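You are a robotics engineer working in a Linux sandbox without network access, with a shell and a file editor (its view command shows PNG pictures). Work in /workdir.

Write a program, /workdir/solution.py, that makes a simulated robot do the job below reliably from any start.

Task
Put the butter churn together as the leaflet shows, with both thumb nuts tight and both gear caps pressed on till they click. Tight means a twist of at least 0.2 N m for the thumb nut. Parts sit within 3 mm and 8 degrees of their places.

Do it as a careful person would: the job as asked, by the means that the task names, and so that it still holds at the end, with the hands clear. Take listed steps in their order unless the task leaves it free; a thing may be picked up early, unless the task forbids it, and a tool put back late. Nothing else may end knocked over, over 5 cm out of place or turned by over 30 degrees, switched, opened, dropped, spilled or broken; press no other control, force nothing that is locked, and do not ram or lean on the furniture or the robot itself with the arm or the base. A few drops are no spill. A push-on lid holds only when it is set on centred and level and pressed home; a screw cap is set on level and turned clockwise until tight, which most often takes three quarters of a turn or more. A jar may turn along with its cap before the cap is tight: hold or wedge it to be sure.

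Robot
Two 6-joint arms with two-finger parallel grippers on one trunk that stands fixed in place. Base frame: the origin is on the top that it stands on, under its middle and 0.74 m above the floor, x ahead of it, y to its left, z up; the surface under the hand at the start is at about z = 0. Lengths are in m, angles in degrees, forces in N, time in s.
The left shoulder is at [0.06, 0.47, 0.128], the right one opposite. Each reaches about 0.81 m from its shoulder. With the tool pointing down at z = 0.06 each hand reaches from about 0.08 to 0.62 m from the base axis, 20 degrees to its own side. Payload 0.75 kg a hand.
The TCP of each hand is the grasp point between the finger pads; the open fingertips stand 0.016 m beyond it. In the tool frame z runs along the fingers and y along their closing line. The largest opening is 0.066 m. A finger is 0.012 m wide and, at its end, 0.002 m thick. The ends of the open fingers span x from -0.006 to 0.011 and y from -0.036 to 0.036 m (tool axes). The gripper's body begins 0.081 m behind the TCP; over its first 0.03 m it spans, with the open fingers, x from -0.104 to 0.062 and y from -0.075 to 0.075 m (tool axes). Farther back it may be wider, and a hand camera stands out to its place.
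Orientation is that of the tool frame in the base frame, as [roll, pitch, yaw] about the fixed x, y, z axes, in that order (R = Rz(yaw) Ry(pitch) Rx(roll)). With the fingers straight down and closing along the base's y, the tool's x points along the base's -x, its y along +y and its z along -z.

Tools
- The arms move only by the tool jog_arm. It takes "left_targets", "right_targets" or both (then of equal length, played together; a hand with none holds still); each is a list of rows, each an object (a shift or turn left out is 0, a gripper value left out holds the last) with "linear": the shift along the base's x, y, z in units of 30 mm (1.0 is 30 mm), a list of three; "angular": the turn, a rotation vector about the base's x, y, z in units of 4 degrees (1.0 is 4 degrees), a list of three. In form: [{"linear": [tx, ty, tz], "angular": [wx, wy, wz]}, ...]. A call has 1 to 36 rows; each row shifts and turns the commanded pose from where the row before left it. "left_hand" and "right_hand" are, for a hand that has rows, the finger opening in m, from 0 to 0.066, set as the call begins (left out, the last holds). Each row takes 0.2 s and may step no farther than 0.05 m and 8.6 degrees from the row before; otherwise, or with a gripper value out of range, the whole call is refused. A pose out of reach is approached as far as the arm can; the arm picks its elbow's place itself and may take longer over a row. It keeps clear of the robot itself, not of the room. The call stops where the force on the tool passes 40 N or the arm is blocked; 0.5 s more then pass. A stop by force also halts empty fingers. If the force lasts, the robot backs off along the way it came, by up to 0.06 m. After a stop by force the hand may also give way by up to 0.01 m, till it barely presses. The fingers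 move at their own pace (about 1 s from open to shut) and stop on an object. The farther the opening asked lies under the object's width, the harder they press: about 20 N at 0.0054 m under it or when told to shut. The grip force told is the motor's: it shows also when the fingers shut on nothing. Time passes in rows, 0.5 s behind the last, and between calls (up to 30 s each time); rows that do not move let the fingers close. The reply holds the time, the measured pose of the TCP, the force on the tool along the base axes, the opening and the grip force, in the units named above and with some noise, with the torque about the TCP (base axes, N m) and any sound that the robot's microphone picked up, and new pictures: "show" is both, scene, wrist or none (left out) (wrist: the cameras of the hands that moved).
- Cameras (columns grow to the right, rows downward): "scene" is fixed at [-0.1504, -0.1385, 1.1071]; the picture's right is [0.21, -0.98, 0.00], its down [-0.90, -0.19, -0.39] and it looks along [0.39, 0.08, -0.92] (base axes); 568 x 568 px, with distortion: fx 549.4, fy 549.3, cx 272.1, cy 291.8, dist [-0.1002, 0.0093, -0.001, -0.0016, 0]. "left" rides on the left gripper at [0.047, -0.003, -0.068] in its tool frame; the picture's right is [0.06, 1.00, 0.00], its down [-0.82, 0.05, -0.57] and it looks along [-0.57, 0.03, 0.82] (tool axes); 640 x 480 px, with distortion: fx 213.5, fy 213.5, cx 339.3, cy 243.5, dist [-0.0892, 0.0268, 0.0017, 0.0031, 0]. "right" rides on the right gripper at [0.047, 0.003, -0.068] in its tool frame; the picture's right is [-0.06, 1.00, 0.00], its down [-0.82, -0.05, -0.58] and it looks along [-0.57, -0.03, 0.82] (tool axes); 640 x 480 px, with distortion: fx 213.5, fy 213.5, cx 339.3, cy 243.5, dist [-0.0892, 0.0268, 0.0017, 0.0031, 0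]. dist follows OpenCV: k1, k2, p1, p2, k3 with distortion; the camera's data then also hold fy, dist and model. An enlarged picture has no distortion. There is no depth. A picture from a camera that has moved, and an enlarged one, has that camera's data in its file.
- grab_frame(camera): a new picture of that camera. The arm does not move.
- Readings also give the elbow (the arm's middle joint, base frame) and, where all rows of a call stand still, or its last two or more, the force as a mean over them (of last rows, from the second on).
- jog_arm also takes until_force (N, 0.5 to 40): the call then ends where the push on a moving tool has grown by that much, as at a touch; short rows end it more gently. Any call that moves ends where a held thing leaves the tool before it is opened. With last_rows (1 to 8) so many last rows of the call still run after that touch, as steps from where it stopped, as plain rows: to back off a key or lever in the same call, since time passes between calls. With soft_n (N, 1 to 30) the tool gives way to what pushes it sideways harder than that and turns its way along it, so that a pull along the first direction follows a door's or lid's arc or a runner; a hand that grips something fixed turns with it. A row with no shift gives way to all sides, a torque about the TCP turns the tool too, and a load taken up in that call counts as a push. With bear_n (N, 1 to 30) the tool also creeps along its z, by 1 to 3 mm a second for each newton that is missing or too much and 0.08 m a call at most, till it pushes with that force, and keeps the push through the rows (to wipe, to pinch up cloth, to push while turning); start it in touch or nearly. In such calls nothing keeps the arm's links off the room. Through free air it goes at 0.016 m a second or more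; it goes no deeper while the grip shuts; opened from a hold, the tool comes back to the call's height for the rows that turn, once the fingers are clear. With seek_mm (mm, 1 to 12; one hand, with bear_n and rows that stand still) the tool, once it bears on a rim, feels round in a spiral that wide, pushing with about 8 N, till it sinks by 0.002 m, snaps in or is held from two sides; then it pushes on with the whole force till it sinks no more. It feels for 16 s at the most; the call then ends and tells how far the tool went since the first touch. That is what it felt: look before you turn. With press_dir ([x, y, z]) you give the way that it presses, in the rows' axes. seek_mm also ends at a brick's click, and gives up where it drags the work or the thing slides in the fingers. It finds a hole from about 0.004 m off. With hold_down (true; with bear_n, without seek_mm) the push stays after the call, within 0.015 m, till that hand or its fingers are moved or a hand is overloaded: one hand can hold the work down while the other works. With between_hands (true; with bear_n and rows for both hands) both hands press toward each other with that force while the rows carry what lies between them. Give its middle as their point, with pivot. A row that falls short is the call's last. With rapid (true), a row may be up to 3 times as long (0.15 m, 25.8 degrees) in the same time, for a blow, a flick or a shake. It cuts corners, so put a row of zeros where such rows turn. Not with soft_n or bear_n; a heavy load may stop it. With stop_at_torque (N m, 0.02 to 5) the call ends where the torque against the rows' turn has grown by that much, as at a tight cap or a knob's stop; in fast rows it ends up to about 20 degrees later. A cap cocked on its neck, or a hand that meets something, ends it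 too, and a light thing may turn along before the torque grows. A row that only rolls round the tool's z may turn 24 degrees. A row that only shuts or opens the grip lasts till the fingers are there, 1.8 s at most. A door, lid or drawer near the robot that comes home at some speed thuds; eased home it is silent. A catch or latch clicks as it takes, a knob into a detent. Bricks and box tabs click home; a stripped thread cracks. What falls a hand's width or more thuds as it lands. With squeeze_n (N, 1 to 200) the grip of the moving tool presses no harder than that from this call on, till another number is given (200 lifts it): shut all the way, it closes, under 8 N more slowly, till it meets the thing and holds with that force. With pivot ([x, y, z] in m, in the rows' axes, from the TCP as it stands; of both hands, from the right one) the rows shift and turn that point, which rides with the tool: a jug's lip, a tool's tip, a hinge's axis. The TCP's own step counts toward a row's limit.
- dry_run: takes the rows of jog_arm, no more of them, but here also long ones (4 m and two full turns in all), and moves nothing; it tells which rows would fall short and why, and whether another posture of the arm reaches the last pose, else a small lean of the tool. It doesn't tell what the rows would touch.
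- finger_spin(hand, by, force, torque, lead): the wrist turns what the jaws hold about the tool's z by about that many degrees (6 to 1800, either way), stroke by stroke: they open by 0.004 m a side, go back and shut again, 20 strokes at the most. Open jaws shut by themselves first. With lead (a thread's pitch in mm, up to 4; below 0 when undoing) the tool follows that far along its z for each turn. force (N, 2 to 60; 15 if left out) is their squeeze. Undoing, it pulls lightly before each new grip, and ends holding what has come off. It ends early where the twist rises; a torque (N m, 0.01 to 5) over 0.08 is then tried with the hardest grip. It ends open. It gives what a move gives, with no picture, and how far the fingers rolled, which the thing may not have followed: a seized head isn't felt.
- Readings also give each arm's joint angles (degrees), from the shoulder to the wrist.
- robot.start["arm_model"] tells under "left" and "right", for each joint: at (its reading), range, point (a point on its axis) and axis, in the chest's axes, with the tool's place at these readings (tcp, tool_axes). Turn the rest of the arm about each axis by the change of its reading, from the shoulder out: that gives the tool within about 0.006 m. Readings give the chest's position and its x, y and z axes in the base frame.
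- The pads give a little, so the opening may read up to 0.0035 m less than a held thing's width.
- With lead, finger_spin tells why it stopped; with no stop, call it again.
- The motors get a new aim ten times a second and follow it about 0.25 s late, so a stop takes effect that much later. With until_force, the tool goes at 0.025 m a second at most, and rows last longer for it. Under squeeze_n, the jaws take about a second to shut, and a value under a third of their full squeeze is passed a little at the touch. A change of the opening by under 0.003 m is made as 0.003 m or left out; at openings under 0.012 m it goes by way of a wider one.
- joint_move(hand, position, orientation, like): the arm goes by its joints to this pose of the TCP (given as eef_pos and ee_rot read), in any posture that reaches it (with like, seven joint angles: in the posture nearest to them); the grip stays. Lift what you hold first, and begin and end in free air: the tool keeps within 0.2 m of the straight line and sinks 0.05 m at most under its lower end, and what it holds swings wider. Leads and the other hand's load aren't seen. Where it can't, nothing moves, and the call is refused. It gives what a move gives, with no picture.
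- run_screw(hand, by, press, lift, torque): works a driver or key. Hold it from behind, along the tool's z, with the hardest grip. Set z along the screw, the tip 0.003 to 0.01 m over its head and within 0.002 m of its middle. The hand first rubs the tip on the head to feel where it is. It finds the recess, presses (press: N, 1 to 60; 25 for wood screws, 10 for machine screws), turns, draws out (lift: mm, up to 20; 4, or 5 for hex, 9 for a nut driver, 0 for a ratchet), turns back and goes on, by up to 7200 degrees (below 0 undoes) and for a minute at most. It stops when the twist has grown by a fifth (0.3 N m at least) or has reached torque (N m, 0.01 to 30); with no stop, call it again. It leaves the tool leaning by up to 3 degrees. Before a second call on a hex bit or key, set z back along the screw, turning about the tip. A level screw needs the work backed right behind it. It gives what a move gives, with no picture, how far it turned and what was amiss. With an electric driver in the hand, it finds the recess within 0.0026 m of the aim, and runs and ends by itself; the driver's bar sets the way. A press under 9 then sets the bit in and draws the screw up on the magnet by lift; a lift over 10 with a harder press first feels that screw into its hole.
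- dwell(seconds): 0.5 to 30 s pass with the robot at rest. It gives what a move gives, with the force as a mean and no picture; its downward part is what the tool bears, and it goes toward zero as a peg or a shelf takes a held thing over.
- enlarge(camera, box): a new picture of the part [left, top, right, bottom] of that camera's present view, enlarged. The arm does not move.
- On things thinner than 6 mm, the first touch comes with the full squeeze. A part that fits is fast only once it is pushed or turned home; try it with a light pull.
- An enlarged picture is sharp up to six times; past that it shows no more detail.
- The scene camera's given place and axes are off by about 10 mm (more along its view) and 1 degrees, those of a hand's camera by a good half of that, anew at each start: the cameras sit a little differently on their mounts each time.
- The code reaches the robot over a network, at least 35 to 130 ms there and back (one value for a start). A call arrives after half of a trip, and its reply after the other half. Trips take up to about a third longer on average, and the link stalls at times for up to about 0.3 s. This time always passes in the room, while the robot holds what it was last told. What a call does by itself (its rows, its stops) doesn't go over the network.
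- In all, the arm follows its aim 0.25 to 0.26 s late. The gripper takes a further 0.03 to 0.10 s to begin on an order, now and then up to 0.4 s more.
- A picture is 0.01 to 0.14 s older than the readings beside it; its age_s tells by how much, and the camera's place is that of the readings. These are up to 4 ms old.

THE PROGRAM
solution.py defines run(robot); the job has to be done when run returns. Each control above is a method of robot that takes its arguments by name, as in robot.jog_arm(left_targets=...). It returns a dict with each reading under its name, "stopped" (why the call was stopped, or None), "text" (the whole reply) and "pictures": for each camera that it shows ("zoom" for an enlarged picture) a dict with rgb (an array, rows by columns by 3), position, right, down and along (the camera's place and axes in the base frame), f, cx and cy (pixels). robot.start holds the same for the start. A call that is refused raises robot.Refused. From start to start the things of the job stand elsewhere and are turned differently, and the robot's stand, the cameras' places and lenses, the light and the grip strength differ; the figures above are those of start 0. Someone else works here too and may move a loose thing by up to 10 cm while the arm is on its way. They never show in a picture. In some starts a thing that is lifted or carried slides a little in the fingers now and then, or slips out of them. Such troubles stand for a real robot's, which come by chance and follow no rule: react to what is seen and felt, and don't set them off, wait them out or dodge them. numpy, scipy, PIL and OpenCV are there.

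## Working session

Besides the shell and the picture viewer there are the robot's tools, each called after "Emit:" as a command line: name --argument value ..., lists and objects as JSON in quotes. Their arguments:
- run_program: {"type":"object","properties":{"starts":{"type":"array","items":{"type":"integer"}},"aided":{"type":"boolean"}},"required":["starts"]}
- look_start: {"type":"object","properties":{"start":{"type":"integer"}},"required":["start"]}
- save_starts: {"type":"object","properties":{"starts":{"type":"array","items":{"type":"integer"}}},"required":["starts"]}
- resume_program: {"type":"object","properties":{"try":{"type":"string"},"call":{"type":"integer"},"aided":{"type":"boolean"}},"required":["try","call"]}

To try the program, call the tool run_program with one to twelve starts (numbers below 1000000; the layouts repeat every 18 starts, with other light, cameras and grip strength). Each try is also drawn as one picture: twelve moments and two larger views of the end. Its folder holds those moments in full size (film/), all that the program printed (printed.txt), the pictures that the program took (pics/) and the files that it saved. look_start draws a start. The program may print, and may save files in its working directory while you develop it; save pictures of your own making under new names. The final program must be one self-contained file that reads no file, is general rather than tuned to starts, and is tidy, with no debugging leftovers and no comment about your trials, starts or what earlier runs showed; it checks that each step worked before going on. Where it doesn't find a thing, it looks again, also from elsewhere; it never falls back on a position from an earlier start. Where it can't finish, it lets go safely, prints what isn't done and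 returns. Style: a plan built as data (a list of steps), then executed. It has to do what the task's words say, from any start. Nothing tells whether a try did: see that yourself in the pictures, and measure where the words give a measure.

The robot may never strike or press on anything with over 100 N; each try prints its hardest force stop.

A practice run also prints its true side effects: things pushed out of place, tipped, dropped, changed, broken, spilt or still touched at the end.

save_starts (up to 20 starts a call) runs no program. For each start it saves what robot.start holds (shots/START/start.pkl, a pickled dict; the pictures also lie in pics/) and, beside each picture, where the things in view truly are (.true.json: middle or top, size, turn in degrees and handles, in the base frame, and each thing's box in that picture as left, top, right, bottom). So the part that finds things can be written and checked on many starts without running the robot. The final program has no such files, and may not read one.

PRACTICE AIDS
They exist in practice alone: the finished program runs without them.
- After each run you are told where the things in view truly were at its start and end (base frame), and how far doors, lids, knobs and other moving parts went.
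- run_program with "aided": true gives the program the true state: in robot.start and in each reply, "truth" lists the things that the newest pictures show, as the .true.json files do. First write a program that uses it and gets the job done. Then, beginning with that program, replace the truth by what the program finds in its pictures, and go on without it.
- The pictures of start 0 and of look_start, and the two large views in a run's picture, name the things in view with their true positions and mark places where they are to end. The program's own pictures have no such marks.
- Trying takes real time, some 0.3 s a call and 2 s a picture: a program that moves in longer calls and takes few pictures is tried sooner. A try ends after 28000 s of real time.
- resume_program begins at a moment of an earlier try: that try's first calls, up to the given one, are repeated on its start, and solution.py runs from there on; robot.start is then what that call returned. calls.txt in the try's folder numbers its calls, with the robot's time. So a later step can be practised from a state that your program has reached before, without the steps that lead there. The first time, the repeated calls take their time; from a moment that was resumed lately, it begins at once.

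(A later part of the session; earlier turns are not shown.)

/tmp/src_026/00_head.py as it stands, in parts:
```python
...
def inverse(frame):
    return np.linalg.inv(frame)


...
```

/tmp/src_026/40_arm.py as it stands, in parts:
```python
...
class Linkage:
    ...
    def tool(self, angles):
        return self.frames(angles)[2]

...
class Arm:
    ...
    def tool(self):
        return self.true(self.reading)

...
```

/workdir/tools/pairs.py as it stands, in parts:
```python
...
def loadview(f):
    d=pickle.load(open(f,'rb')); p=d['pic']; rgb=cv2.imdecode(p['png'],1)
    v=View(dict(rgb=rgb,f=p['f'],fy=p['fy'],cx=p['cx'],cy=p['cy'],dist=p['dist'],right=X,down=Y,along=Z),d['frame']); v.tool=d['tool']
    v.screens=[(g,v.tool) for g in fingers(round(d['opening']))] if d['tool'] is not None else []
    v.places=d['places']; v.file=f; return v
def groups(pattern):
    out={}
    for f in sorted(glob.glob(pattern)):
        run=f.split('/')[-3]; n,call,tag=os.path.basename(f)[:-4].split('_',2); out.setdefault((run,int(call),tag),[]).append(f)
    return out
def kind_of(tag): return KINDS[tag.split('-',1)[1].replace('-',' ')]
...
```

```bash
cd /workdir; python3 - <<'E'
s=open('tools/churn.py').read()
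s=s.replace("    out=[]\n","""    out=[]
    if not insp:
        (_,_,t),ff=max(((k,f) for k,f in groups(f'runs/{run}/dbg/*_load-*.pkl').items() if k[1]<call),key=lambda e:e[0][1]); lv=loadview(ff[0])
        for v in vs: v.screens=v.screens+[(kind_of(t).shape,v.tool@inverse(lv.tool)@lv.places[0])]
""")
open('tools/churn.py','w').write(s)
E
(timeout 570 python3 tools/churn.py 0 4 0 12 25 45 > /tmp/o1) & (timeout 570 python3 tools/churn.py 1 4 0 18 35 70 > /tmp/o2); wait; cat /tmp/o1 /tmp/o2 | cut -c1-150 | sort -k5 -n | head -70; cat /tmp/o1 /tmp/o2 | wc -l;  cat /tmp/o1 /tmp/o2 | grep -oE "[0-9]+:WRONG[0-9]+\([^)]*\)" | tr '\n' ' '
```

```text
_start15 692 B 6 0.32 0:ok(0.34,0.33) 18:lost(0.11,0.29) 35:lost(0.05,0.23) 70:lost(0.07,0.08)
_start14 1044 I 13 0.37 0:ok(0.35,0.36) 12:ok(0.37) 25:lost(0.11,0.13) 45:lost(0.11,0.11)
_start16 1158 I 8 0.37 0:ok(0.39) 18:lost(0.13,0.20) 35:lost(0.06,0.13) 70:lost(0.07,0.13)
_start14 738 I 7 0.38 0:ok(0.33,0.33) 18:lost(0.21,0.24) 35:lost(0.07,0.33) 70:lost(0.12,0.16)
_start16 466 B 4 0.38 0:ok(0.36) 18:lost(0.12,0.36) 35:lost(0.07,0.36) 70:lost(0.04,0.05)
_start14 1078 I 14 0.39 0:ok(0.39) 18:WRONG31(0.12,0.41) 35:lost(0.09,0.23) 70:lost(0.09,0.10)
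6_start1 468 B 3 0.40 0:ok(0.39) 18:lost(0.08,0.20) 35:lost(0.04,0.06) 70:lost(0.06,0.07)
6_start2 1103 B 13 0.40 0:ok(0.41) 12:ok(0.36) 25:lost(0.08,0.12) 45:lost(0.08,0.12)
_start14 205 B 1 0.40 0:ok(0.40) 18:ok(0.16,0.40) 35:lost(0.09,0.20) 70:lost(0.07,0.09)
6_start3 644 I 6 0.41 0:ok(0.45) 12:ok(0.38) 25:lost(0.17,0.19) 45:lost(0.08,0.15)
_start15 370 B 2 0.41 0:ok(0.42) 18:lost(0.09,0.10) 35:lost(0.07,0.12) 70:lost(0.08,0.11)
_start14 633 I 6 0.42 0:ok(0.45) 12:ok(0.42) 25:lost(0.13,0.28) 45:lost(0.09,0.16)
_start14 966 I 11 0.42 0:ok(0.43) 18:ok(0.11,0.40) 35:lost(0.07,0.12) 70:lost(0.10,0.11)
_start15 1245 I 10 0.42 0:ok(0.43) 18:ok(0.11,0.46) 35:lost(0.11,0.25) 70:lost(0.06,0.14)
_start15 512 B 4 0.42 0:ok(0.44) 18:ok(0.07,0.44) 35:ok(0.08,0.44) 70:lost(0.11,0.14)
6_start1 1625 B 13 0.43 0:ok(0.44) 12:WRONG17(0.17,0.40) 25:lost(0.06,0.11) 45:lost(0.07,0.08)
_start14 313 I 2 0.43 0:ok(0.46) 12:ok(0.43) 25:lost(0.14,0.23) 45:lost(0.11,0.18)
_start16 1112 B 8 0.43 0:ok(0.44) 12:ok(0.25,0.42) 25:lost(0.08,0.21) 45:lost(0.06,0.15)
_start16 251 I 1 0.43 0:ok(0.45) 12:ok(0.43) 25:ok(0.14,0.43) 45:lost(0.13,0.14)
6_start1 851 I 7 0.44 0:ok(0.34,0.34) 18:lost(0.10,0.25) 35:ok(0.07,0.36) 70:lost(0.07,0.10)
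_start14 341 B 3 0.44 0:ok(0.45) 18:lost(0.12,0.18) 35:lost(0.06,0.14) 70:lost(0.07,0.08)
_start15 1502 I 13 0.44 0:ok(0.44) 12:ok(0.30,0.29) 25:lost(0.12,0.19) 45:lost(0.12,0.15)
_start15 289 I 1 0.44 0:ok(0.44) 12:ok(0.19,0.43) 25:lost(0.18,0.22) 45:lost(0.09,0.14)
6_start3 355 I 2 0.45 0:ok(0.44) 12:ok(0.37) 25:ok(0.16,0.37) 45:lost(0.11,0.18)
_start14 938 B 11 0.45 0:ok(0.47) 12:lost(0.26,0.29) 25:lost(0.08,0.27) 45:lost(0.08,0.28)
6_start1 737 I 6 0.46 0:ok(0.49) 12:ok(0.44) 25:lost(0.14,0.33) 45:lost(0.08,0.13)
6_start2 180 I 0 0.46 0:ok(0.49) 12:ok(0.45) 25:ok(0.15,0.44) 45:lost(0.11,0.19)
6_start3 198 I 0 0.46 0:ok(0.45) 12:ok(0.41) 25:ok(0.13,0.38) 45:lost(0.07,0.16)
_start14 180 I 0 0.46 0:ok(0.50) 12:ok(0.44) 25:ok(0.12,0.42) 45:lost(0.11,0.16)
_start14 854 I 9 0.46 0:ok(0.52) 18:ok(0.38) 35:lost(0.05,0.18) 70:lost(0.07,0.11)
_start16 279 B 2 0.46 0:ok(0.48) 18:ok(0.11,0.47) 35:lost(0.07,0.15) 70:lost(0.08,0.11)
6_start1 440 I 2 0.47 0:ok(0.51) 12:ok(0.45) 25:ok(0.16,0.41) 45:ok(0.11,0.42)
_start14 826 B 9 0.47 0:ok(0.47) 12:ok(0.47) 25:lost(0.06,0.26) 45:lost(0.03,0.22)
_start15 1534 I 14 0.47 0:ok(0.47) 18:lost(0.10,0.17) 35:lost(0.11,0.13) 70:lost(0.10,0.15)
_start15 668 I 5 0.47 0:ok(0.44) 12:ok(0.41) 25:ok(0.11,0.37) 45:lost(0.10,0.32)
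_start16 125 B 0 0.47 0:ok(0.49) 18:lost(0.11,0.30) 35:lost(0.07,0.13) 70:lost(0.11,0.11)
_start16 951 B 6 0.47 0:ok(0.43) 18:ok(0.11,0.42) 35:lost(0.05,0.12) 70:lost(0.13,0.16)
6_start1 561 I 4 0.48 0:ok(0.52) 12:ok(0.48) 25:ok(0.15,0.44) 45:lost(0.09,0.13)
6_start2 691 I 6 0.48 0:ok(0.55) 12:ok(0.41) 25:ok(0.12,0.42) 45:lost(0.14,0.18)
_start15 1388 I 12 0.48 0:ok(0.49) 12:ok(0.49) 25:lost(0.08,0.17) 45:lost(0.08,0.11)
_start16 1452 I 11 0.48 0:ok(0.50) 18:lost(0.12,0.15) 35:lost(0.09,0.19) 70:lost(0.11,0.14)
6_start1 568 I 5 0.49 0:ok(0.49) 18:ok(0.49) 35:lost(0.09,0.29) 70:lost(0.10,0.12)
_start16 1274 I 9 0.49 0:ok(0.55) 18:ok(0.17,0.43) 35:lost(0.06,0.17) 70:lost(0.06,0.08)
_start16 1430 B 11 0.49 0:ok(0.50) 12:ok(0.16,0.48) 25:lost(0.08,0.11) 45:lost(0.09,0.12)
_start16 1549 I 13 0.49 0:ok(0.48) 18:ok(0.11,0.44) 35:lost(0.11,0.15) 70:lost(0.09,0.13)
6_start1 1128 I 9 0.50 0:ok(0.53) 18:ok(0.36,0.41) 35:lost(0.06,0.33) 70:lost(0.08,0.12)
6_start1 230 I 0 0.50 0:ok(0.53) 12:ok(0.48) 25:ok(0.13,0.47) 45:lost(0.10,0.19)
6_start2 432 I 4 0.50 0:ok(0.55) 12:ok(0.50) 25:ok(0.13,0.45) 45:lost(0.21,0.21)
_start15 953 B 8 0.50 0:ok(0.51) 12:ok(0.40) 25:lost(0.08,0.18) 45:lost(0.06,0.13)
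_start16 1243 B 9 0.50 0:ok(0.49) 12:ok(0.49) 25:lost(0.07,0.30) 45:lost(0.07,0.20)
_start16 1504 B 13 0.50 0:ok(0.50) 12:ok(0.50) 25:ok(0.06,0.50) 45:lost(0.07,0.11)
6_start2 312 I 2 0.51 0:ok(0.53) 12:ok(0.50) 25:ok(0.15,0.48) 45:lost(0.10,0.25)
_start14 462 I 4 0.51 0:ok(0.52) 12:ok(0.34,0.46) 25:lost(0.14,0.17) 45:lost(0.09,0.17)
_start15 169 B 0 0.51 0:ok(0.53) 18:ok(0.14,0.53) 35:lost(0.06,0.18) 70:lost(0.07,0.21)
_start15 474 I 3 0.51 0:ok(0.50) 12:ok(0.41) 25:lost(0.15,0.28) 45:lost(0.08,0.17)
6_start1 1567 I 11 0.52 0:ok(0.53) 18:lost(0.14,0.31) 35:lost(0.07,0.15) 70:lost(0.08,0.10)
6_start1 313 B 1 0.52 0:ok(0.56) 18:lost(0.13,0.20) 35:lost(0.13,0.15) 70:lost(0.10,0.13)
_start15 1018 I 8 0.52 0:ok(0.64) 18:lost(0.12,0.20) 35:lost(0.09,0.15) 70:lost(0.11,0.11)
_start15 1201 B 10 0.52 0:ok(0.54) 12:ok(0.13,0.54) 25:lost(0.05,0.24) 45:lost(0.05,0.15)
_start16 636 I 5 0.52 0:WRONG6(0.43) 12:WRONG6(0.44) 25:WRONG6(0.10,0.43) 45:lost(0.09,0.13)
_start15 1415 B 13 0.53 0:ok(0.55) 18:lost(0.08,0.16) 35:lost(0.09,0.10) 70:WRONG98(0.29,0.48)
6_start1 1096 B 9 0.54 0:ok(0.55) 12:ok(0.38) 25:WRONG15(0.05,0.55) 45:lost(0.06,0.14)
6_start2 1021 B 11 0.54 0:ok(0.57) 12:ok(0.10,0.57) 25:lost(0.08,0.12) 45:lost(0.09,0.11)
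6_start3 481 I 4 0.54 0:ok(0.59) 12:ok(0.54) 25:ok(0.12,0.45) 45:lost(0.07,0.12)
6_start1 1666 I 13 0.56 0:ok(0.54) 18:lost(0.24,0.25) 35:lost(0.07,0.13) 70:lost(0.11,0.11)
6_start1 1536 B 11 0.58 0:ok(0.59) 12:ok(0.11,0.59) 25:ok(0.06,0.59) 45:lost(0.04,0.07)
6_start2 897 B 9 0.61 0:ok(0.63) 12:ok(0.14,0.63) 25:lost(0.08,0.18) 45:lost(0.13,0.15)
_start16 388 I 3 0.63 0:ok(0.63) 12:ok(0.43) 25:lost(0.16,0.36) 45:lost(0.06,0.17)
68
25:WRONG15(0.05,0.55) 12:WRONG17(0.17,0.40) 0:WRONG6(0.43) 12:WRONG6(0.44) 25:WRONG6(0.10,0.43) 18:WRONG31(0.12,0.41) 70:WRONG98(0.29,0.48) 
```

```bash
cd /workdir; grep CHECKP runs/026_start4/log.txt runs/026_start16/log.txt | grep -E " (6|8) call"; cat dev/e9.py | head -40; sed -n 675,680p runs/026_start4/calls.txt | cut -c1-150; head -3 runs/026_start4/calls.txt | cut -c1-150
```

```text
runs/026_start4/log.txt:[677 796s] CHECKPOINT 6 call 677
runs/026_start4/log.txt:[839 1031s] CHECKPOINT 8 call 839
runs/026_start16/log.txt:[636 797s] CHECKPOINT 6 call 636
runs/026_start16/log.txt:[1084 1130s] CHECKPOINT 8 call 1084
def run(robot):
    robot=Proxy(robot)
    scene=restore(robot,'/workdir/runs/020_start%d/state_3.pkl'%START); Dev.calls=0
    for a in scene.arms:
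        a.note(robot.start); a.aim=np.diag([-1.,1,-1]); a.jaws=66
    play=Arm.play
    def tracked(s,steps,*a,**k):
        for st in steps: s.aim=rotation(st[3:])@s.aim
        return play(s,steps,*a,**k)
    Arm.play=tracked
    arm=scene.arms[1]
    J=lambda: np.array(Dev.last['right_joint angles'])[[0,1,3,4,5,6]]
    def show(t): log(t,arm.reading[:3,3].round(1),'z',np.degrees(arm.reading[:2,2]).round(1),'aim',np.degrees(arm.aim[:2,2]).round(1),J(),arm.force)
    def rolls(a):
        for d in (-120,120):
            arm.play([np.r_[0,0,0,a*np.radians(d/6)]]*6); show('   roll %d'%d)
    post=min((apply(scene.things[0].place,(x,0,118)) for x in (78,-78)),key=lambda p:p[1])
    goal=upright(post,90)
    scene.travel(arm,shift(z=50)@goal,30); show('there')
    for k in range(2):
        d=Descent(arm,goal); d.approach(30,1); d.sink(0,6,0.5); arm.grip(0); show('gripped %.1f'%arm.opening)
        r=arm.note(robot.jog_arm(right_targets=as_rows([np.r_[0,0,0,arm.aim[:,2]*np.radians(4)]]*5),stop_at_torque=0.03))
        show('stopped'); z=arm.reading[:3,2].copy(); arm.grip(30); arm.hold(10); show('open')
        arm.play([np.r_[0,0,10,0,0,0]]*5); show('lifted')
        log('about tracked'); rolls(arm.aim[:,2].copy()); log('about reading at stop'); rolls(z)
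675 795.5 s jog_arm
676 795.5 s enlarge
677 795.6 s enlarge
678 797.5 s dry_run
679 797.5 s dry_run
680 797.6 s dry_run
1 4.8 s jog_arm
2 8.6 s jog_arm
3 8.6 s enlarge
```

```bash
cd /workdir && ls && wc -l src/* && cat src/70_measure.py
```

```text
dev
pics
runs
shots
solution.py
src
start0
tools
   111 src/00_head.py
   184 src/10_shape.py
   211 src/20_view.py
   172 src/30_parts.py
   277 src/40_arm.py
   110 src/50_calibrate.py
   153 src/60_scene.py
   207 src/70_measure.py
   215 src/72_search.py
   164 src/75_ways.py
   176 src/80_hands.py
   248 src/85_steps.py
    87 src/90_job.py
  2315 total


# ---------------------------------------------------------------- close looks

CLOSE, FAR = (16, 10, 7, 5, 3), (6, 4, 3, 2.5, 2)


def merit(found):
    return (found.score - 0.15) * found.count ** 0.4


def rough_fits(views, shape, guesses, prior, reach, screens, reaches):
    """Fits from the guesses and from their likeliest shifts by up to `reach` mm, each with its guess; the best first."""
    starts = [(guess, guess) for guess in guesses if len(guesses) < 20]
    shifted = [(score, guess, place) for guess in guesses if reach
               for score, place in slide(views[0], shape, guess, reach, screens, keep=2)]
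    starts += [entry[1:] for entry in sorted(shifted, key=lambda entry: -entry[0])[:24]]
    found = [(fit(views, shape, place, prior, reaches, screens, guess), guess) for guess, place in starts or [(guesses[0],) * 2]]
    return sorted(found, key=lambda pair: -merit(pair[0]))


def best_fit(views, shape, guesses, prior, reach, screens=(), reaches=CLOSE):
    rough = rough_fits(views, shape, guesses, prior, reach, screens, reaches[:2])
    fine = [fit(views, shape, found.place, prior, reaches[2:], screens, guess) for found, guess in rough[:5]]
    for found in fine:
        singles = [fit([view], shape, found.place, firmness(0.5, 0.5, 0.3, 0.3), reaches[2:], screens) for view in views]
        found.score = sum(single.score * single.count for single in singles) / (sum(single.count for single in singles) + 1e-9)
    return max(fine, key=merit)


def triangulate(views, kind, place, reach, screens):
    """Moves the part to where the views' lines of sight to it meet. Gives that place, and the views
    each moved by the little that its line misses it."""
    middle, lines = apply(place, kind.middle), []
    for view in views:
        found, _ = rough_fits([view], kind.shape, [place], firmness(5, 5, 2, 2), reach, screens, CLOSE[1:4])[0]
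        point = apply(found.place, kind.middle)
        ray = unit(point - view.eye)
        lines.append((np.eye(3) - np.outer(ray, ray), point - middle))
    way = np.linalg.solve(sum(across for across, _ in lines) + 0.003 * np.eye(3), sum(across @ point for across, point in lines))
    return pose(way) @ place, [view.shifted(limited(across @ (way - point), 1.3)) for view, (across, point) in zip(views, lines)]


def spun(kind, place):
    """The place, and those near it that a fit could not tell from it by itself."""
    return [place @ turn(Z, spin) for spin in ((0, -kind.ripple / 3, kind.ripple / 3) if 0 < kind.ripple < 45 else (0,))]


def insight(view, shape, place, point, radius):
    """How much the shape's edges near that point tell of its position, as an information matrix.
    It counts for little unless the picture holds all that is near."""
    trace = Trace(view, shape, place, limit=400)
    if not len(trace.points):
        return 1e-3 * np.eye(3)
    near = np.exp(-np.sum((apply(place, trace.points) - point) ** 2, 1) / radius ** 2)
    whole = view.shows(point + radius * np.vstack([np.eye(3), -np.eye(3)])).mean() ** 6
    slopes = trace.jacobian(place)[:, :3]
    return whole * (slopes.T * trace.weight * near) @ slopes + 1e-3 * np.eye(3)


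def stereo(scene, arm, base, shape, place, points, radius):
    """Takes pictures of the shape round each of the points, from those two poses near `base` that
    tell most. The last ones taken come first."""
    obstacles, options = scene.obstacles(), []
    for offset in [(0, 0), *polar(22, np.arange(4) * 90), *polar(45, np.arange(8) * 45 + 22), *polar(75, np.arange(8) * 45)]:
        tools = (shift(*offset, up) @ base for up in (0, 20, 45, 80))
        tool = next((t for t in tools if arm.slack(t) > 2 and scene.travel_room(arm, t, obstacles) > 17), None)
        if tool is not None:
            options.append((tool, np.array([insight(arm.foreseen(tool), shape, place, point, 0.7 * radius) for point in points])))
    pairs = sorted(combinations(options, 2), key=lambda two: np.einsum("kii->", np.linalg.inv(two[0][1] + two[1][1])))
    pair = next((two for two in pairs[:40] if all(arm.reaches(tool) for tool, _ in two)), None)
    if pair is None:
        raise Setback("there is no place to look from")
    views = []
    for tool, _ in sorted(pair, key=lambda option: -gap(option[0], base)):
        scene.travel(arm, tool)
        views += [arm.picture(point, radius) for point in points]
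    return views[::-1]


def spins(kind):
    """Turns about the part's axis, so many that a fit from one of them finds the true one."""
    span = kind.period or kind.ripple
    return [turn(Z, spin) for spin in np.arange(0, span, np.clip(kind.ripple / 3, span / 32, 15))] if span else [np.eye(4)]


def tumbles(kind):
    """Turns to all the directions that the part's axis may have."""
    count = int(np.clip(0.12 * kind.size ** 2, 70, 400)) if kind.tumble > 45 else 170
    heights = 1 - 2 * (np.arange(count) + 0.5) / count
    directions = np.c_[polar(np.sqrt(1 - heights ** 2), 137.508 * np.arange(count)), heights]
    rolls = spins(kind)[:{GEAR: 3, NUT: 1, SHAFT: 1}.get(kind)]
    return [swing(Z, direction) @ roll for direction in directions if angle_between(direction, Z) < kind.tumble + 3 for roll in rolls]


def mistakable(kind):
    """Moves that leave much of the part's outline as it was."""
    if kind is SHAFT:
        return [shift(z=along) @ kind.turned(turn(X, flip)) for along in range(-24, 25, 6) for flip in (0, 180)]
    return spins(kind) + [kind.turned(turn(X, 180))] * (kind.tumble == 180)


def find_pose(views, kind, guesses, reach, screens):
    """Finds how a part of that kind lies: in each view alone, and then in all of them."""
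    leads = [found.place for view in views
             for found, _ in rough_fits([view], kind.shape, guesses, firmness(10, 10, 12, 8), reach, screens, CLOSE[:3])[:2]]
    found = None
    for _ in range(2):
        options = [triangulate(views, kind, place, reach, screens) for place in leads]
        options = [(fit(seen, kind.shape, place, firmness(4, 4, 8, 8), CLOSE, screens), seen) for place, seen in options]
        found, seen = max(options + [(found, seen)] if found else options, key=lambda option: merit(option[0]))
        others = [found.place @ move for move in mistakable(kind)]
        leads = [best_fit(seen, kind.shape, others, firmness(4, 4, 5, 5), 3, screens).place]
    return found if kind is not GEAR else keyed(seen, found, screens)


def keyed(views, gear, screens=()):
    """The gear's fit, turned by whole teeth so that its square hole fits too."""
    scores = {spin: fit(views, GEAR_HOLE, gear.place @ turn(Z, spin), firmness(0.1, 0.1, 0.1, 0.5), (4, 3), screens).score
              for spin in (0, -GEAR.ripple, GEAR.ripple)}
    gear.place = gear.place @ turn(Z, max(scores, key=lambda spin: scores[spin] + 0.06 * (spin == 0)))
    return gear


def measure_loose(scene, arm, thing, base):
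    """Finds how a loose part lies, and makes sure that it is the right part."""
    views = stereo(scene, arm, base, thing.kind.shape, thing.place, [thing.middle], 1.15 * thing.kind.size + 16)
    thing.place, thing.seen_by = recognise(scene, views, thing), arm


def recognise(scene, views, thing):
    kind = thing.kind
    screens = [(other.kind.shape, other.place) for other in scene.fitted() if gap(other.place, thing.place) < 200]

    def search(other, middle, turns, reach=18):
        guesses = [scene.rested(other, pose(middle) @ axes @ pose(-other.middle)) for axes in turns]
        return find_pose(views, other, guesses, reach, screens)

    known = pose(axes=thing.place)
    leaning = [turn(np.r_[polar(1, 45 * i), 0], tip) @ known for i in range(8) for tip in (7, 14) if kind.size > 30]
    found = search(kind, thing.middle, spun(kind, known) + spins(kind) + leaning)
    needed = (0.4 if kind is LID else 0.46) - 0.04 * min(scene.letdowns(kind, thing.middle), 2)
    if found.score < needed + 0.06 or kind.size < 20 and angle_between(found.place[:3, 2], Z) > 4:
        found = max(found, search(kind, thing.middle, tumbles(kind)), key=merit)
    middle = apply(found.place, kind.middle)
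    rivals = [search(other, middle, [pose(axes=found.place) @ spin for spin in spins(other)[:3]], 4)
              for other in LOOKALIKES if kind in LOOKALIKES and other is not kind]
    twins = [other for other in scene.fitted(kind) if np.linalg.norm(other.middle - middle) < 12]
    if found.score < needed or found.count < 70 or twins or any(rival.score > found.score + 0.05 for rival in rivals):
        scene.false_hints.append((kind, thing.middle))
        raise Lost(f"the {kind.name} is not where it was seen")
    return kind.alike(found.place, swing(Z, Z + 0.3 * scene.homeward(middle)))


def measure_load(arm):
    """Finds how the part sits in the fingers; False if it cannot be made out."""
    thing, kind = arm.load, arm.load.kind
    if arm.opening < min(kind.width, kind.height) - 5:
        arm.unload()
        raise Lost(f"the {kind.name} is not in the fingers")
    view = arm.picture(apply(arm.tool @ thing.grip, kind.middle), 1.3 * kind.size + 4)
    view.screens = [screen for screen in view.screens if screen[0] is not kind.shape]
    found = best_fit([view], kind.shape, spun(kind, view.tool @ thing.grip), firmness(2, 2, 4, 5), 6)
    if found.score < 0.5:
        pivots = [pose(PAD) @ turn(Y, tip) @ pose(-PAD) for tip in (-32, -20, -10, 10, 20, 32)]
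        found = max(found, best_fit([view], kind.shape, [view.tool @ pivot @ thing.grip for pivot in pivots],
                                    firmness(4, 4, 6, 6), 10), key=merit)
    if kind is GEAR:
        found = keyed([view], found)
    if found.score > 0.36:
        thing.grip = inverse(view.tool) @ kind.alike(found.place, view.tool @ thing.grip)
    thing.place = view.tool @ thing.grip
    return found.score > 0.36


def churn_shape(scene):
    """All that is put together so far, in the stand's frame."""
    stand, *parts = scene.fitted()
    shape = STAND.shape
    for part in parts:
        within = inverse(stand.place) @ part.place
        shape = shape.joined(part.kind.shape, pose(within[:3, 3]) @ turn(Z, heading(within)))
    return shape


def measure_churn(scene, views, spin, reach, screens=()):
    """Finds the place of the stand with all that is on it; `spin` is how well its turn is known."""
    shape, place = churn_shape(scene), scene.fitted(STAND)[0].place
    level = pose(place[:3, 3]) @ turn(Z, heading(place))
    found = best_fit(views, shape, [level], firmness(reach / 2, 1.5, 0.05, spin), reach, screens)
    if found.score < 0.36:
        wider = best_fit(views, shape, [level @ turn(Z, angle) for angle in range(-20, 21, 4)], firmness(10, 1.5, 0.05, 3), 30, screens)
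        found = wider if wider.score > max(0.36, found.score + 0.05) else found
    if found.score < 0.29:
        raise Lost("the stand is not where it was")
    move_churn(scene, found.place)


def move_churn(scene, place):
    correction = place @ inverse(scene.fitted(STAND)[0].place)
    for thing in {*scene.fitted(), *scene.seated.values()}:
        thing.place = correction @ thing.place


def measure_fitted(scene, views, thing, guesses, prior, reach):
    screens = [(other.kind.shape, other.place) for other in scene.fitted() if other is not thing]
    return best_fit(views, thing.kind.shape, guesses, prior, reach, screens)
```

```bash
cd /workdir && cat src/85_steps.py
```

```text
# ---------------------------------------------------------------- putting a part on

SHAFT_PLAY = 5


@dataclass(eq=False)
class Seat:
    """The place of a part, `at` a point of its host. The part meets its guide `entry` mm above that
    and may be let go up to `drop` mm above it, to slide home by its weight. Till it is fastened it
    may stand `proud` by so many mm."""

    kind: Kind
    host: Kind
    at: tuple
    entry: float
    drop: float = 0
    proud: float = 3.5

    def place(self, scene):
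        """The seat, on the plumb line through the guide's mouth."""
        host = scene.fitted(self.host)[0].place
        spin = heading(host) + (meshing(scene) if self.kind is WHEEL else 0)
        return pose(apply(host, self.at + self.entry * Z) - self.entry * Z) @ turn(Z, spin)

    def ends(self, place):
        return [(drop / 8, shift(z=drop) @ place @ turn(Z, spin), self.entry + 10 - drop)
                for spin in range(0, 360, self.kind.period or 15) for drop in {0, self.drop / 2, self.drop}]


def meshing(scene):
    """By how many degrees the crank wheel has to be turned on the lid to mesh with the small gear."""
    gear, lid = (heading(scene.fitted(kind)[0].place) for kind in (GEAR, LID))
    return -wrapped(gear - lid, GEAR.ripple) * WHEEL.ripple / GEAR.ripple


def churn_top(scene):
    return max(apply(part.place, part.kind.height * Z)[2] for part in scene.fitted())


def bring(scene, arm, seat):
    """Brings the held part above its guide and measures both. Gives the part's turn on its seat,
    and the height above the seat at which it may be let go."""
    thing, place = arm.load, seat.place(scene)
    cost, end = Planner(scene, thing).best_end(arm, thing.grip, seat.ends(place))
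    if cost == np.inf:
        raise Setback(f"the {thing.kind.name} sits askew in the fingers")
    within = inverse(place) @ end
    spin, drop = pose(axes=within), within[2, 3]
    stand, host = scene.fitted(STAND)[0], scene.fitted(seat.host)[0]

    def hover_at(height):
        tool = seat.place(scene) @ spin @ inverse(thing.grip)
        tool = arm.raised(tool, tool[2, 3] + height)
        scene.travel(arm, tool)
        return tool

    if place[2, 3] + seat.entry < JAR_TOP:
        hover = hover_at(STUD_TOP + 10 - place[2, 3])
        measure_churn(scene, stereo(scene, arm, hover, churn_shape(scene), stand.place, [stand.middle], 100), 2, 15)
    hover = hover_at(seat.entry + 28)
    measure_load(arm)
    mouths = apply(seat.place(scene), [(*hole, seat.entry - 5) for hole in thing.kind.holes])
    views = stereo(scene, arm, hover, churn_shape(scene), stand.place, mouths, 32)
    measure_churn(scene, views, 0.3 * len(mouths) ** 2, 8)
    if host is not stand:
        prior = firmness(0.4, 0.3, 1, 5) if host.kind is SHAFT else firmness(0.6, 0.3, 0.2, 0.3)
        host.place = measure_fitted(scene, views, host, [host.place], prior, 2).place
    hover_at(seat.entry + 28)
    return spin, drop


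def square_up(scene, arm):
    """Turns the held part, and with it the shaft, square to the stand. The turn goes on by the
    play between the two and comes back."""
    shaft, tool, part = scene.fitted(SHAFT)[0], arm.tool, arm.tool @ arm.load.grip
    square = heading(scene.fitted(STAND)[0].place)
    askew, own = (wrapped(heading(place) - square, 90) for place in (shaft.place, part))
    if max(abs(askew), abs(own)) > 2.5:
        for beyond in np.sign(askew) * SHAFT_PLAY * np.array([1, 1, 0, 0]):
            arm.go(pose(part[:3, 3]) @ turn(Z, -own - beyond) @ pose(-part[:3, 3]) @ tool, 2)
        shaft.place = shaft.place @ turn(Z, -askew)


def lower(scene, arm, seat):
    """Lowers the held part on its guide. Where it catches, it is wiggled, or lifted a little and
    tried again a shade to the side."""
    kind = seat.kind
    spin, drop = bring(scene, arm, seat)
    place, height = seat.place(scene) @ spin, seat.entry + 4
    offsets = (0, 0), (0, 0), *polar(1.1, np.array([0, 120, 240])), *polar(1.8, np.array([60, 180, 300]))
    for offset, phase in zip(offsets, (0, 1.5, -1.5, 3, -3, 4.5, -4.5, 0)):
        if not measure_load(arm):
            raise Setback(f"the {kind.name} cannot be made out in the fingers")
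        descent = Descent(arm, shift(*offset) @ place @ turn(Z, phase * (kind is WHEEL)) @ inverse(arm.load.grip))
        if angle_between(arm.tool[:3, 2], descent.goal[:3, 2]) > 12:
            raise Setback(f"the {kind.name} has tipped in the fingers")
        descent.approach(height, 0.7)
        descent.sink(max(height - 8, drop), 2)
        for degrees in (0, 7, 14) if kind.period == 90 else (0,):
            if degrees:
                descent.wiggle(place[:3, 3], degrees)
            if descent.sink(drop or -1.5, 3.5) or descent.height < drop + seat.proud:
                descent.ease()
                return square_up(scene, arm) if kind in (PADDLE, GEAR) else None
        height = descent.height + 3
        descent.ease(9)
    raise Setback(f"the {kind.name} does not go on")


def inspect(scene, arm, seat, thing):
    """Looks at the part and tells how high it stands above its seat; it counts as endlessly high
    if it is not on its guide."""
    kind, stand = thing.kind, scene.fitted(STAND)[0]

    def home():
        place = seat.place(scene)
        return place @ turn(Z, heading(inverse(place) @ thing.place))

    views = stereo(scene, arm, arm.raised(arm.tool, churn_top(scene) + 35), kind.shape, home(),
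                   [apply(home(), kind.middle)], max(1.15 * kind.size + 10, 35))
    measure_churn(scene, [arm.picture(apply(stand.place, 100 * Z), 110)] + views, 2, 10, [(kind.shape, home())] * (not thing.fitted))
    heights = np.linspace(0, seat.entry, 2 + int(seat.entry / 8))
    guesses = [guess for height in heights for guess in spun(kind, shift(z=height) @ home())]
    found = measure_fitted(scene, views, thing, guesses, firmness(1.5, 5, 2, 5), 0)
    thing.place, thing.seen_by = found.place, arm
    miss = difference(home(), found.place)
    if found.score < 0.3 or np.linalg.norm(miss[:2]) > 2.8 or thing.tilt > 6 or miss[2] < -3:
        return np.inf
    return miss[2]


def check(scene, seat, proud, arm=None):
    """Makes sure that the part is on its guide, and stands no higher than that above its seat."""
    thing = scene.seated[seat]
    if arm is None:
        point = np.r_[seat.place(scene)[:2, 3], churn_top(scene) + 45]
        arm, hover = Planner(scene, thing).best_pose(overlooking(point), 0, 66)
        scene.travel(arm, hover, 66)
    height = inspect(scene, arm, seat, thing)
    if height > seat.proud:
        thing.fitted, thing.seen_by = False, None
        del scene.seated[seat]
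        raise Setback(f"the {thing.kind.name} is not on its seat")
    thing.place, thing.fitted = pose(thing.place[:3, 3]) @ turn(Z, heading(thing.place)), True
    if height > proud:
        raise Setback(f"the {thing.kind.name} is not yet down")


def put_on(scene, seat):
    """Takes a part, puts it on its guide and sees that it has gone down."""
    if seat in scene.seated:
        return check(scene, seat, seat.proud)
    if not scene.loose(seat.kind):
        raise Lost(f"no {seat.kind.name} is to be seen")
    arm = fetch(scene, seat)
    thing, clicks = arm.load, arm.clicks
    try:
        lower(scene, arm, seat)
    except Lost:
        if arm.load or np.linalg.norm((thing.place - seat.place(scene))[:2, 3]) > 12:
            raise
    scene.seated[seat] = thing
    let_go(arm, max(churn_top(scene), apply(thing.place, seat.kind.height * Z)[2]) + 35)
    thing.clicked = arm.clicks > clicks
    check(scene, seat, seat.proud, arm)
    scene.misses.clear()


# ---------------------------------------------------------------- fastening

def come_above(scene, seat, tools, jaws):
    """Brings the handiest arm above one of the tool poses, which are given from the part's origin.
    Gives the descent to that pose."""
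    thing = scene.seated[seat]
    arm, tool = Planner(scene, thing).best_pose([pose(thing.place[:3, 3]) @ tool for tool in tools], 30, jaws)
    tool = pose(-thing.place[:3, 3]) @ tool
    if thing.seen_by is not arm:
        scene.travel(arm, pose(thing.place[:3, 3] + 30 * Z) @ tool, 50)
        check(scene, seat, seat.proud, arm)
    scene.travel(arm, pose(thing.place[:3, 3] + 25 * Z) @ tool, jaws)
    thing.seen_by = None
    return Descent(arm, pose(thing.place[:3, 3]) @ tool)


NUT_PINCH, WRIST_END = 19.5 * Z, 166
FIRST_TWIST, PROOF_TWISTS = 0.15, (0.28, 0.28, 0.27, 0.26, 0.25, 0.24, 0.23, 0.22, 0.21, 0.21)


def pinch_nut(scene, arm, nut):
    """Winds the open hand back, centres it on the nut by sight and shuts it."""
    arm.grip(NUT.width + 12)
    arm.roll(-WRIST_END - arm.spin, 22)
    view = arm.picture(nut.middle, 30)
    found = best_fit([view], NUT.shape, spun(NUT, nut.place), firmness(3, 1.5, 0.5, 8), 10)
    if found.score < 0.4:
        raise Setback("the thumb nut is not to be seen between the fingers")
    move_churn(scene, shift(*(found.place - nut.place)[:2, 3]) @ scene.fitted(STAND)[0].place)
    nut.place = pose(found.place[:3, 3]) @ turn(Z, heading(found.place))
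    arm.settle(upright(nut.place[:3, 3] + NUT_PINCH, heading(arm.tool @ turn(Y, 180))) @ shift(x=-0.5), 1.2)
    arm.grip(0)
    if abs(arm.opening - NUT.width) > 5:
        raise Setback("the fingers did not shut on the thumb nut")


def tighten(scene, seat):
    """Runs the nut down in long strokes. Once it resists, it gets short slow ones, till it has twice
    taken more than the twist that makes it tight; less is asked each time that the fingers slip.
    The wrist springs back after a stop, so the last stroke is made without one."""
    descent = come_above(scene, seat, [upright(NUT_PINCH, azimuth) for azimuth in range(-180, 180, 30)], NUT.width + 12)
    arm, nut = descent.arm, scene.seated[seat]
    descent.approach(12, 1.5)
    descent.sink(1, 6)
    asked, proofs, resists = list(PROOF_TWISTS), 0, False
    for stroke in range(30):
        if proofs == 2 or not asked:
            break
        pinch_nut(scene, arm, nut)
        if resists:
            resists = arm.roll(36, 2, stop_at_torque=asked.pop(0))
            proofs += resists
        else:
            resists = arm.roll(WRIST_END - arm.spin, 10, 1.5 if stroke else 5, stop_at_torque=FIRST_TWIST)
    arm.roll(min(24, WRIST_END - arm.spin), 2)
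    let_go(arm, churn_top(scene) + 35)
    check(scene, seat, 2.5, arm)
    if not proofs:
        raise Doubt("the thumb nut was not felt to be tight")


def press(scene, seat):
    """Presses on the cap with the shut fingertips, harder each time, till it clicks."""
    tools = [upright(CAP.height * Z, azimuth, lean) @ pose(-FINGERTIP) for azimuth in range(-180, 180, 15) for lean in (0, 10, 20)]
    descent = come_above(scene, seat, tools, 0)
    arm, cap, clicks = descent.arm, scene.seated[seat], descent.arm.clicks
    descent.approach(4, 0.8)
    descent.sink(-seat.proud, patience=6)
    for force in (13, 18) if cap.clicked else (13, 18, 24):
        if arm.clicks == clicks:
            arm.hold(15, bear_n=force, press_dir=[0, 0, -1])
    arm.back_off()
    let_go(arm, churn_top(scene) + 35)
    cap.clicked |= arm.clicks > clicks
    arm.grip(40)
    check(scene, seat, 2.8, arm)
    if not cap.clicked:
        raise Doubt("the gear cap was not heard to click")
```

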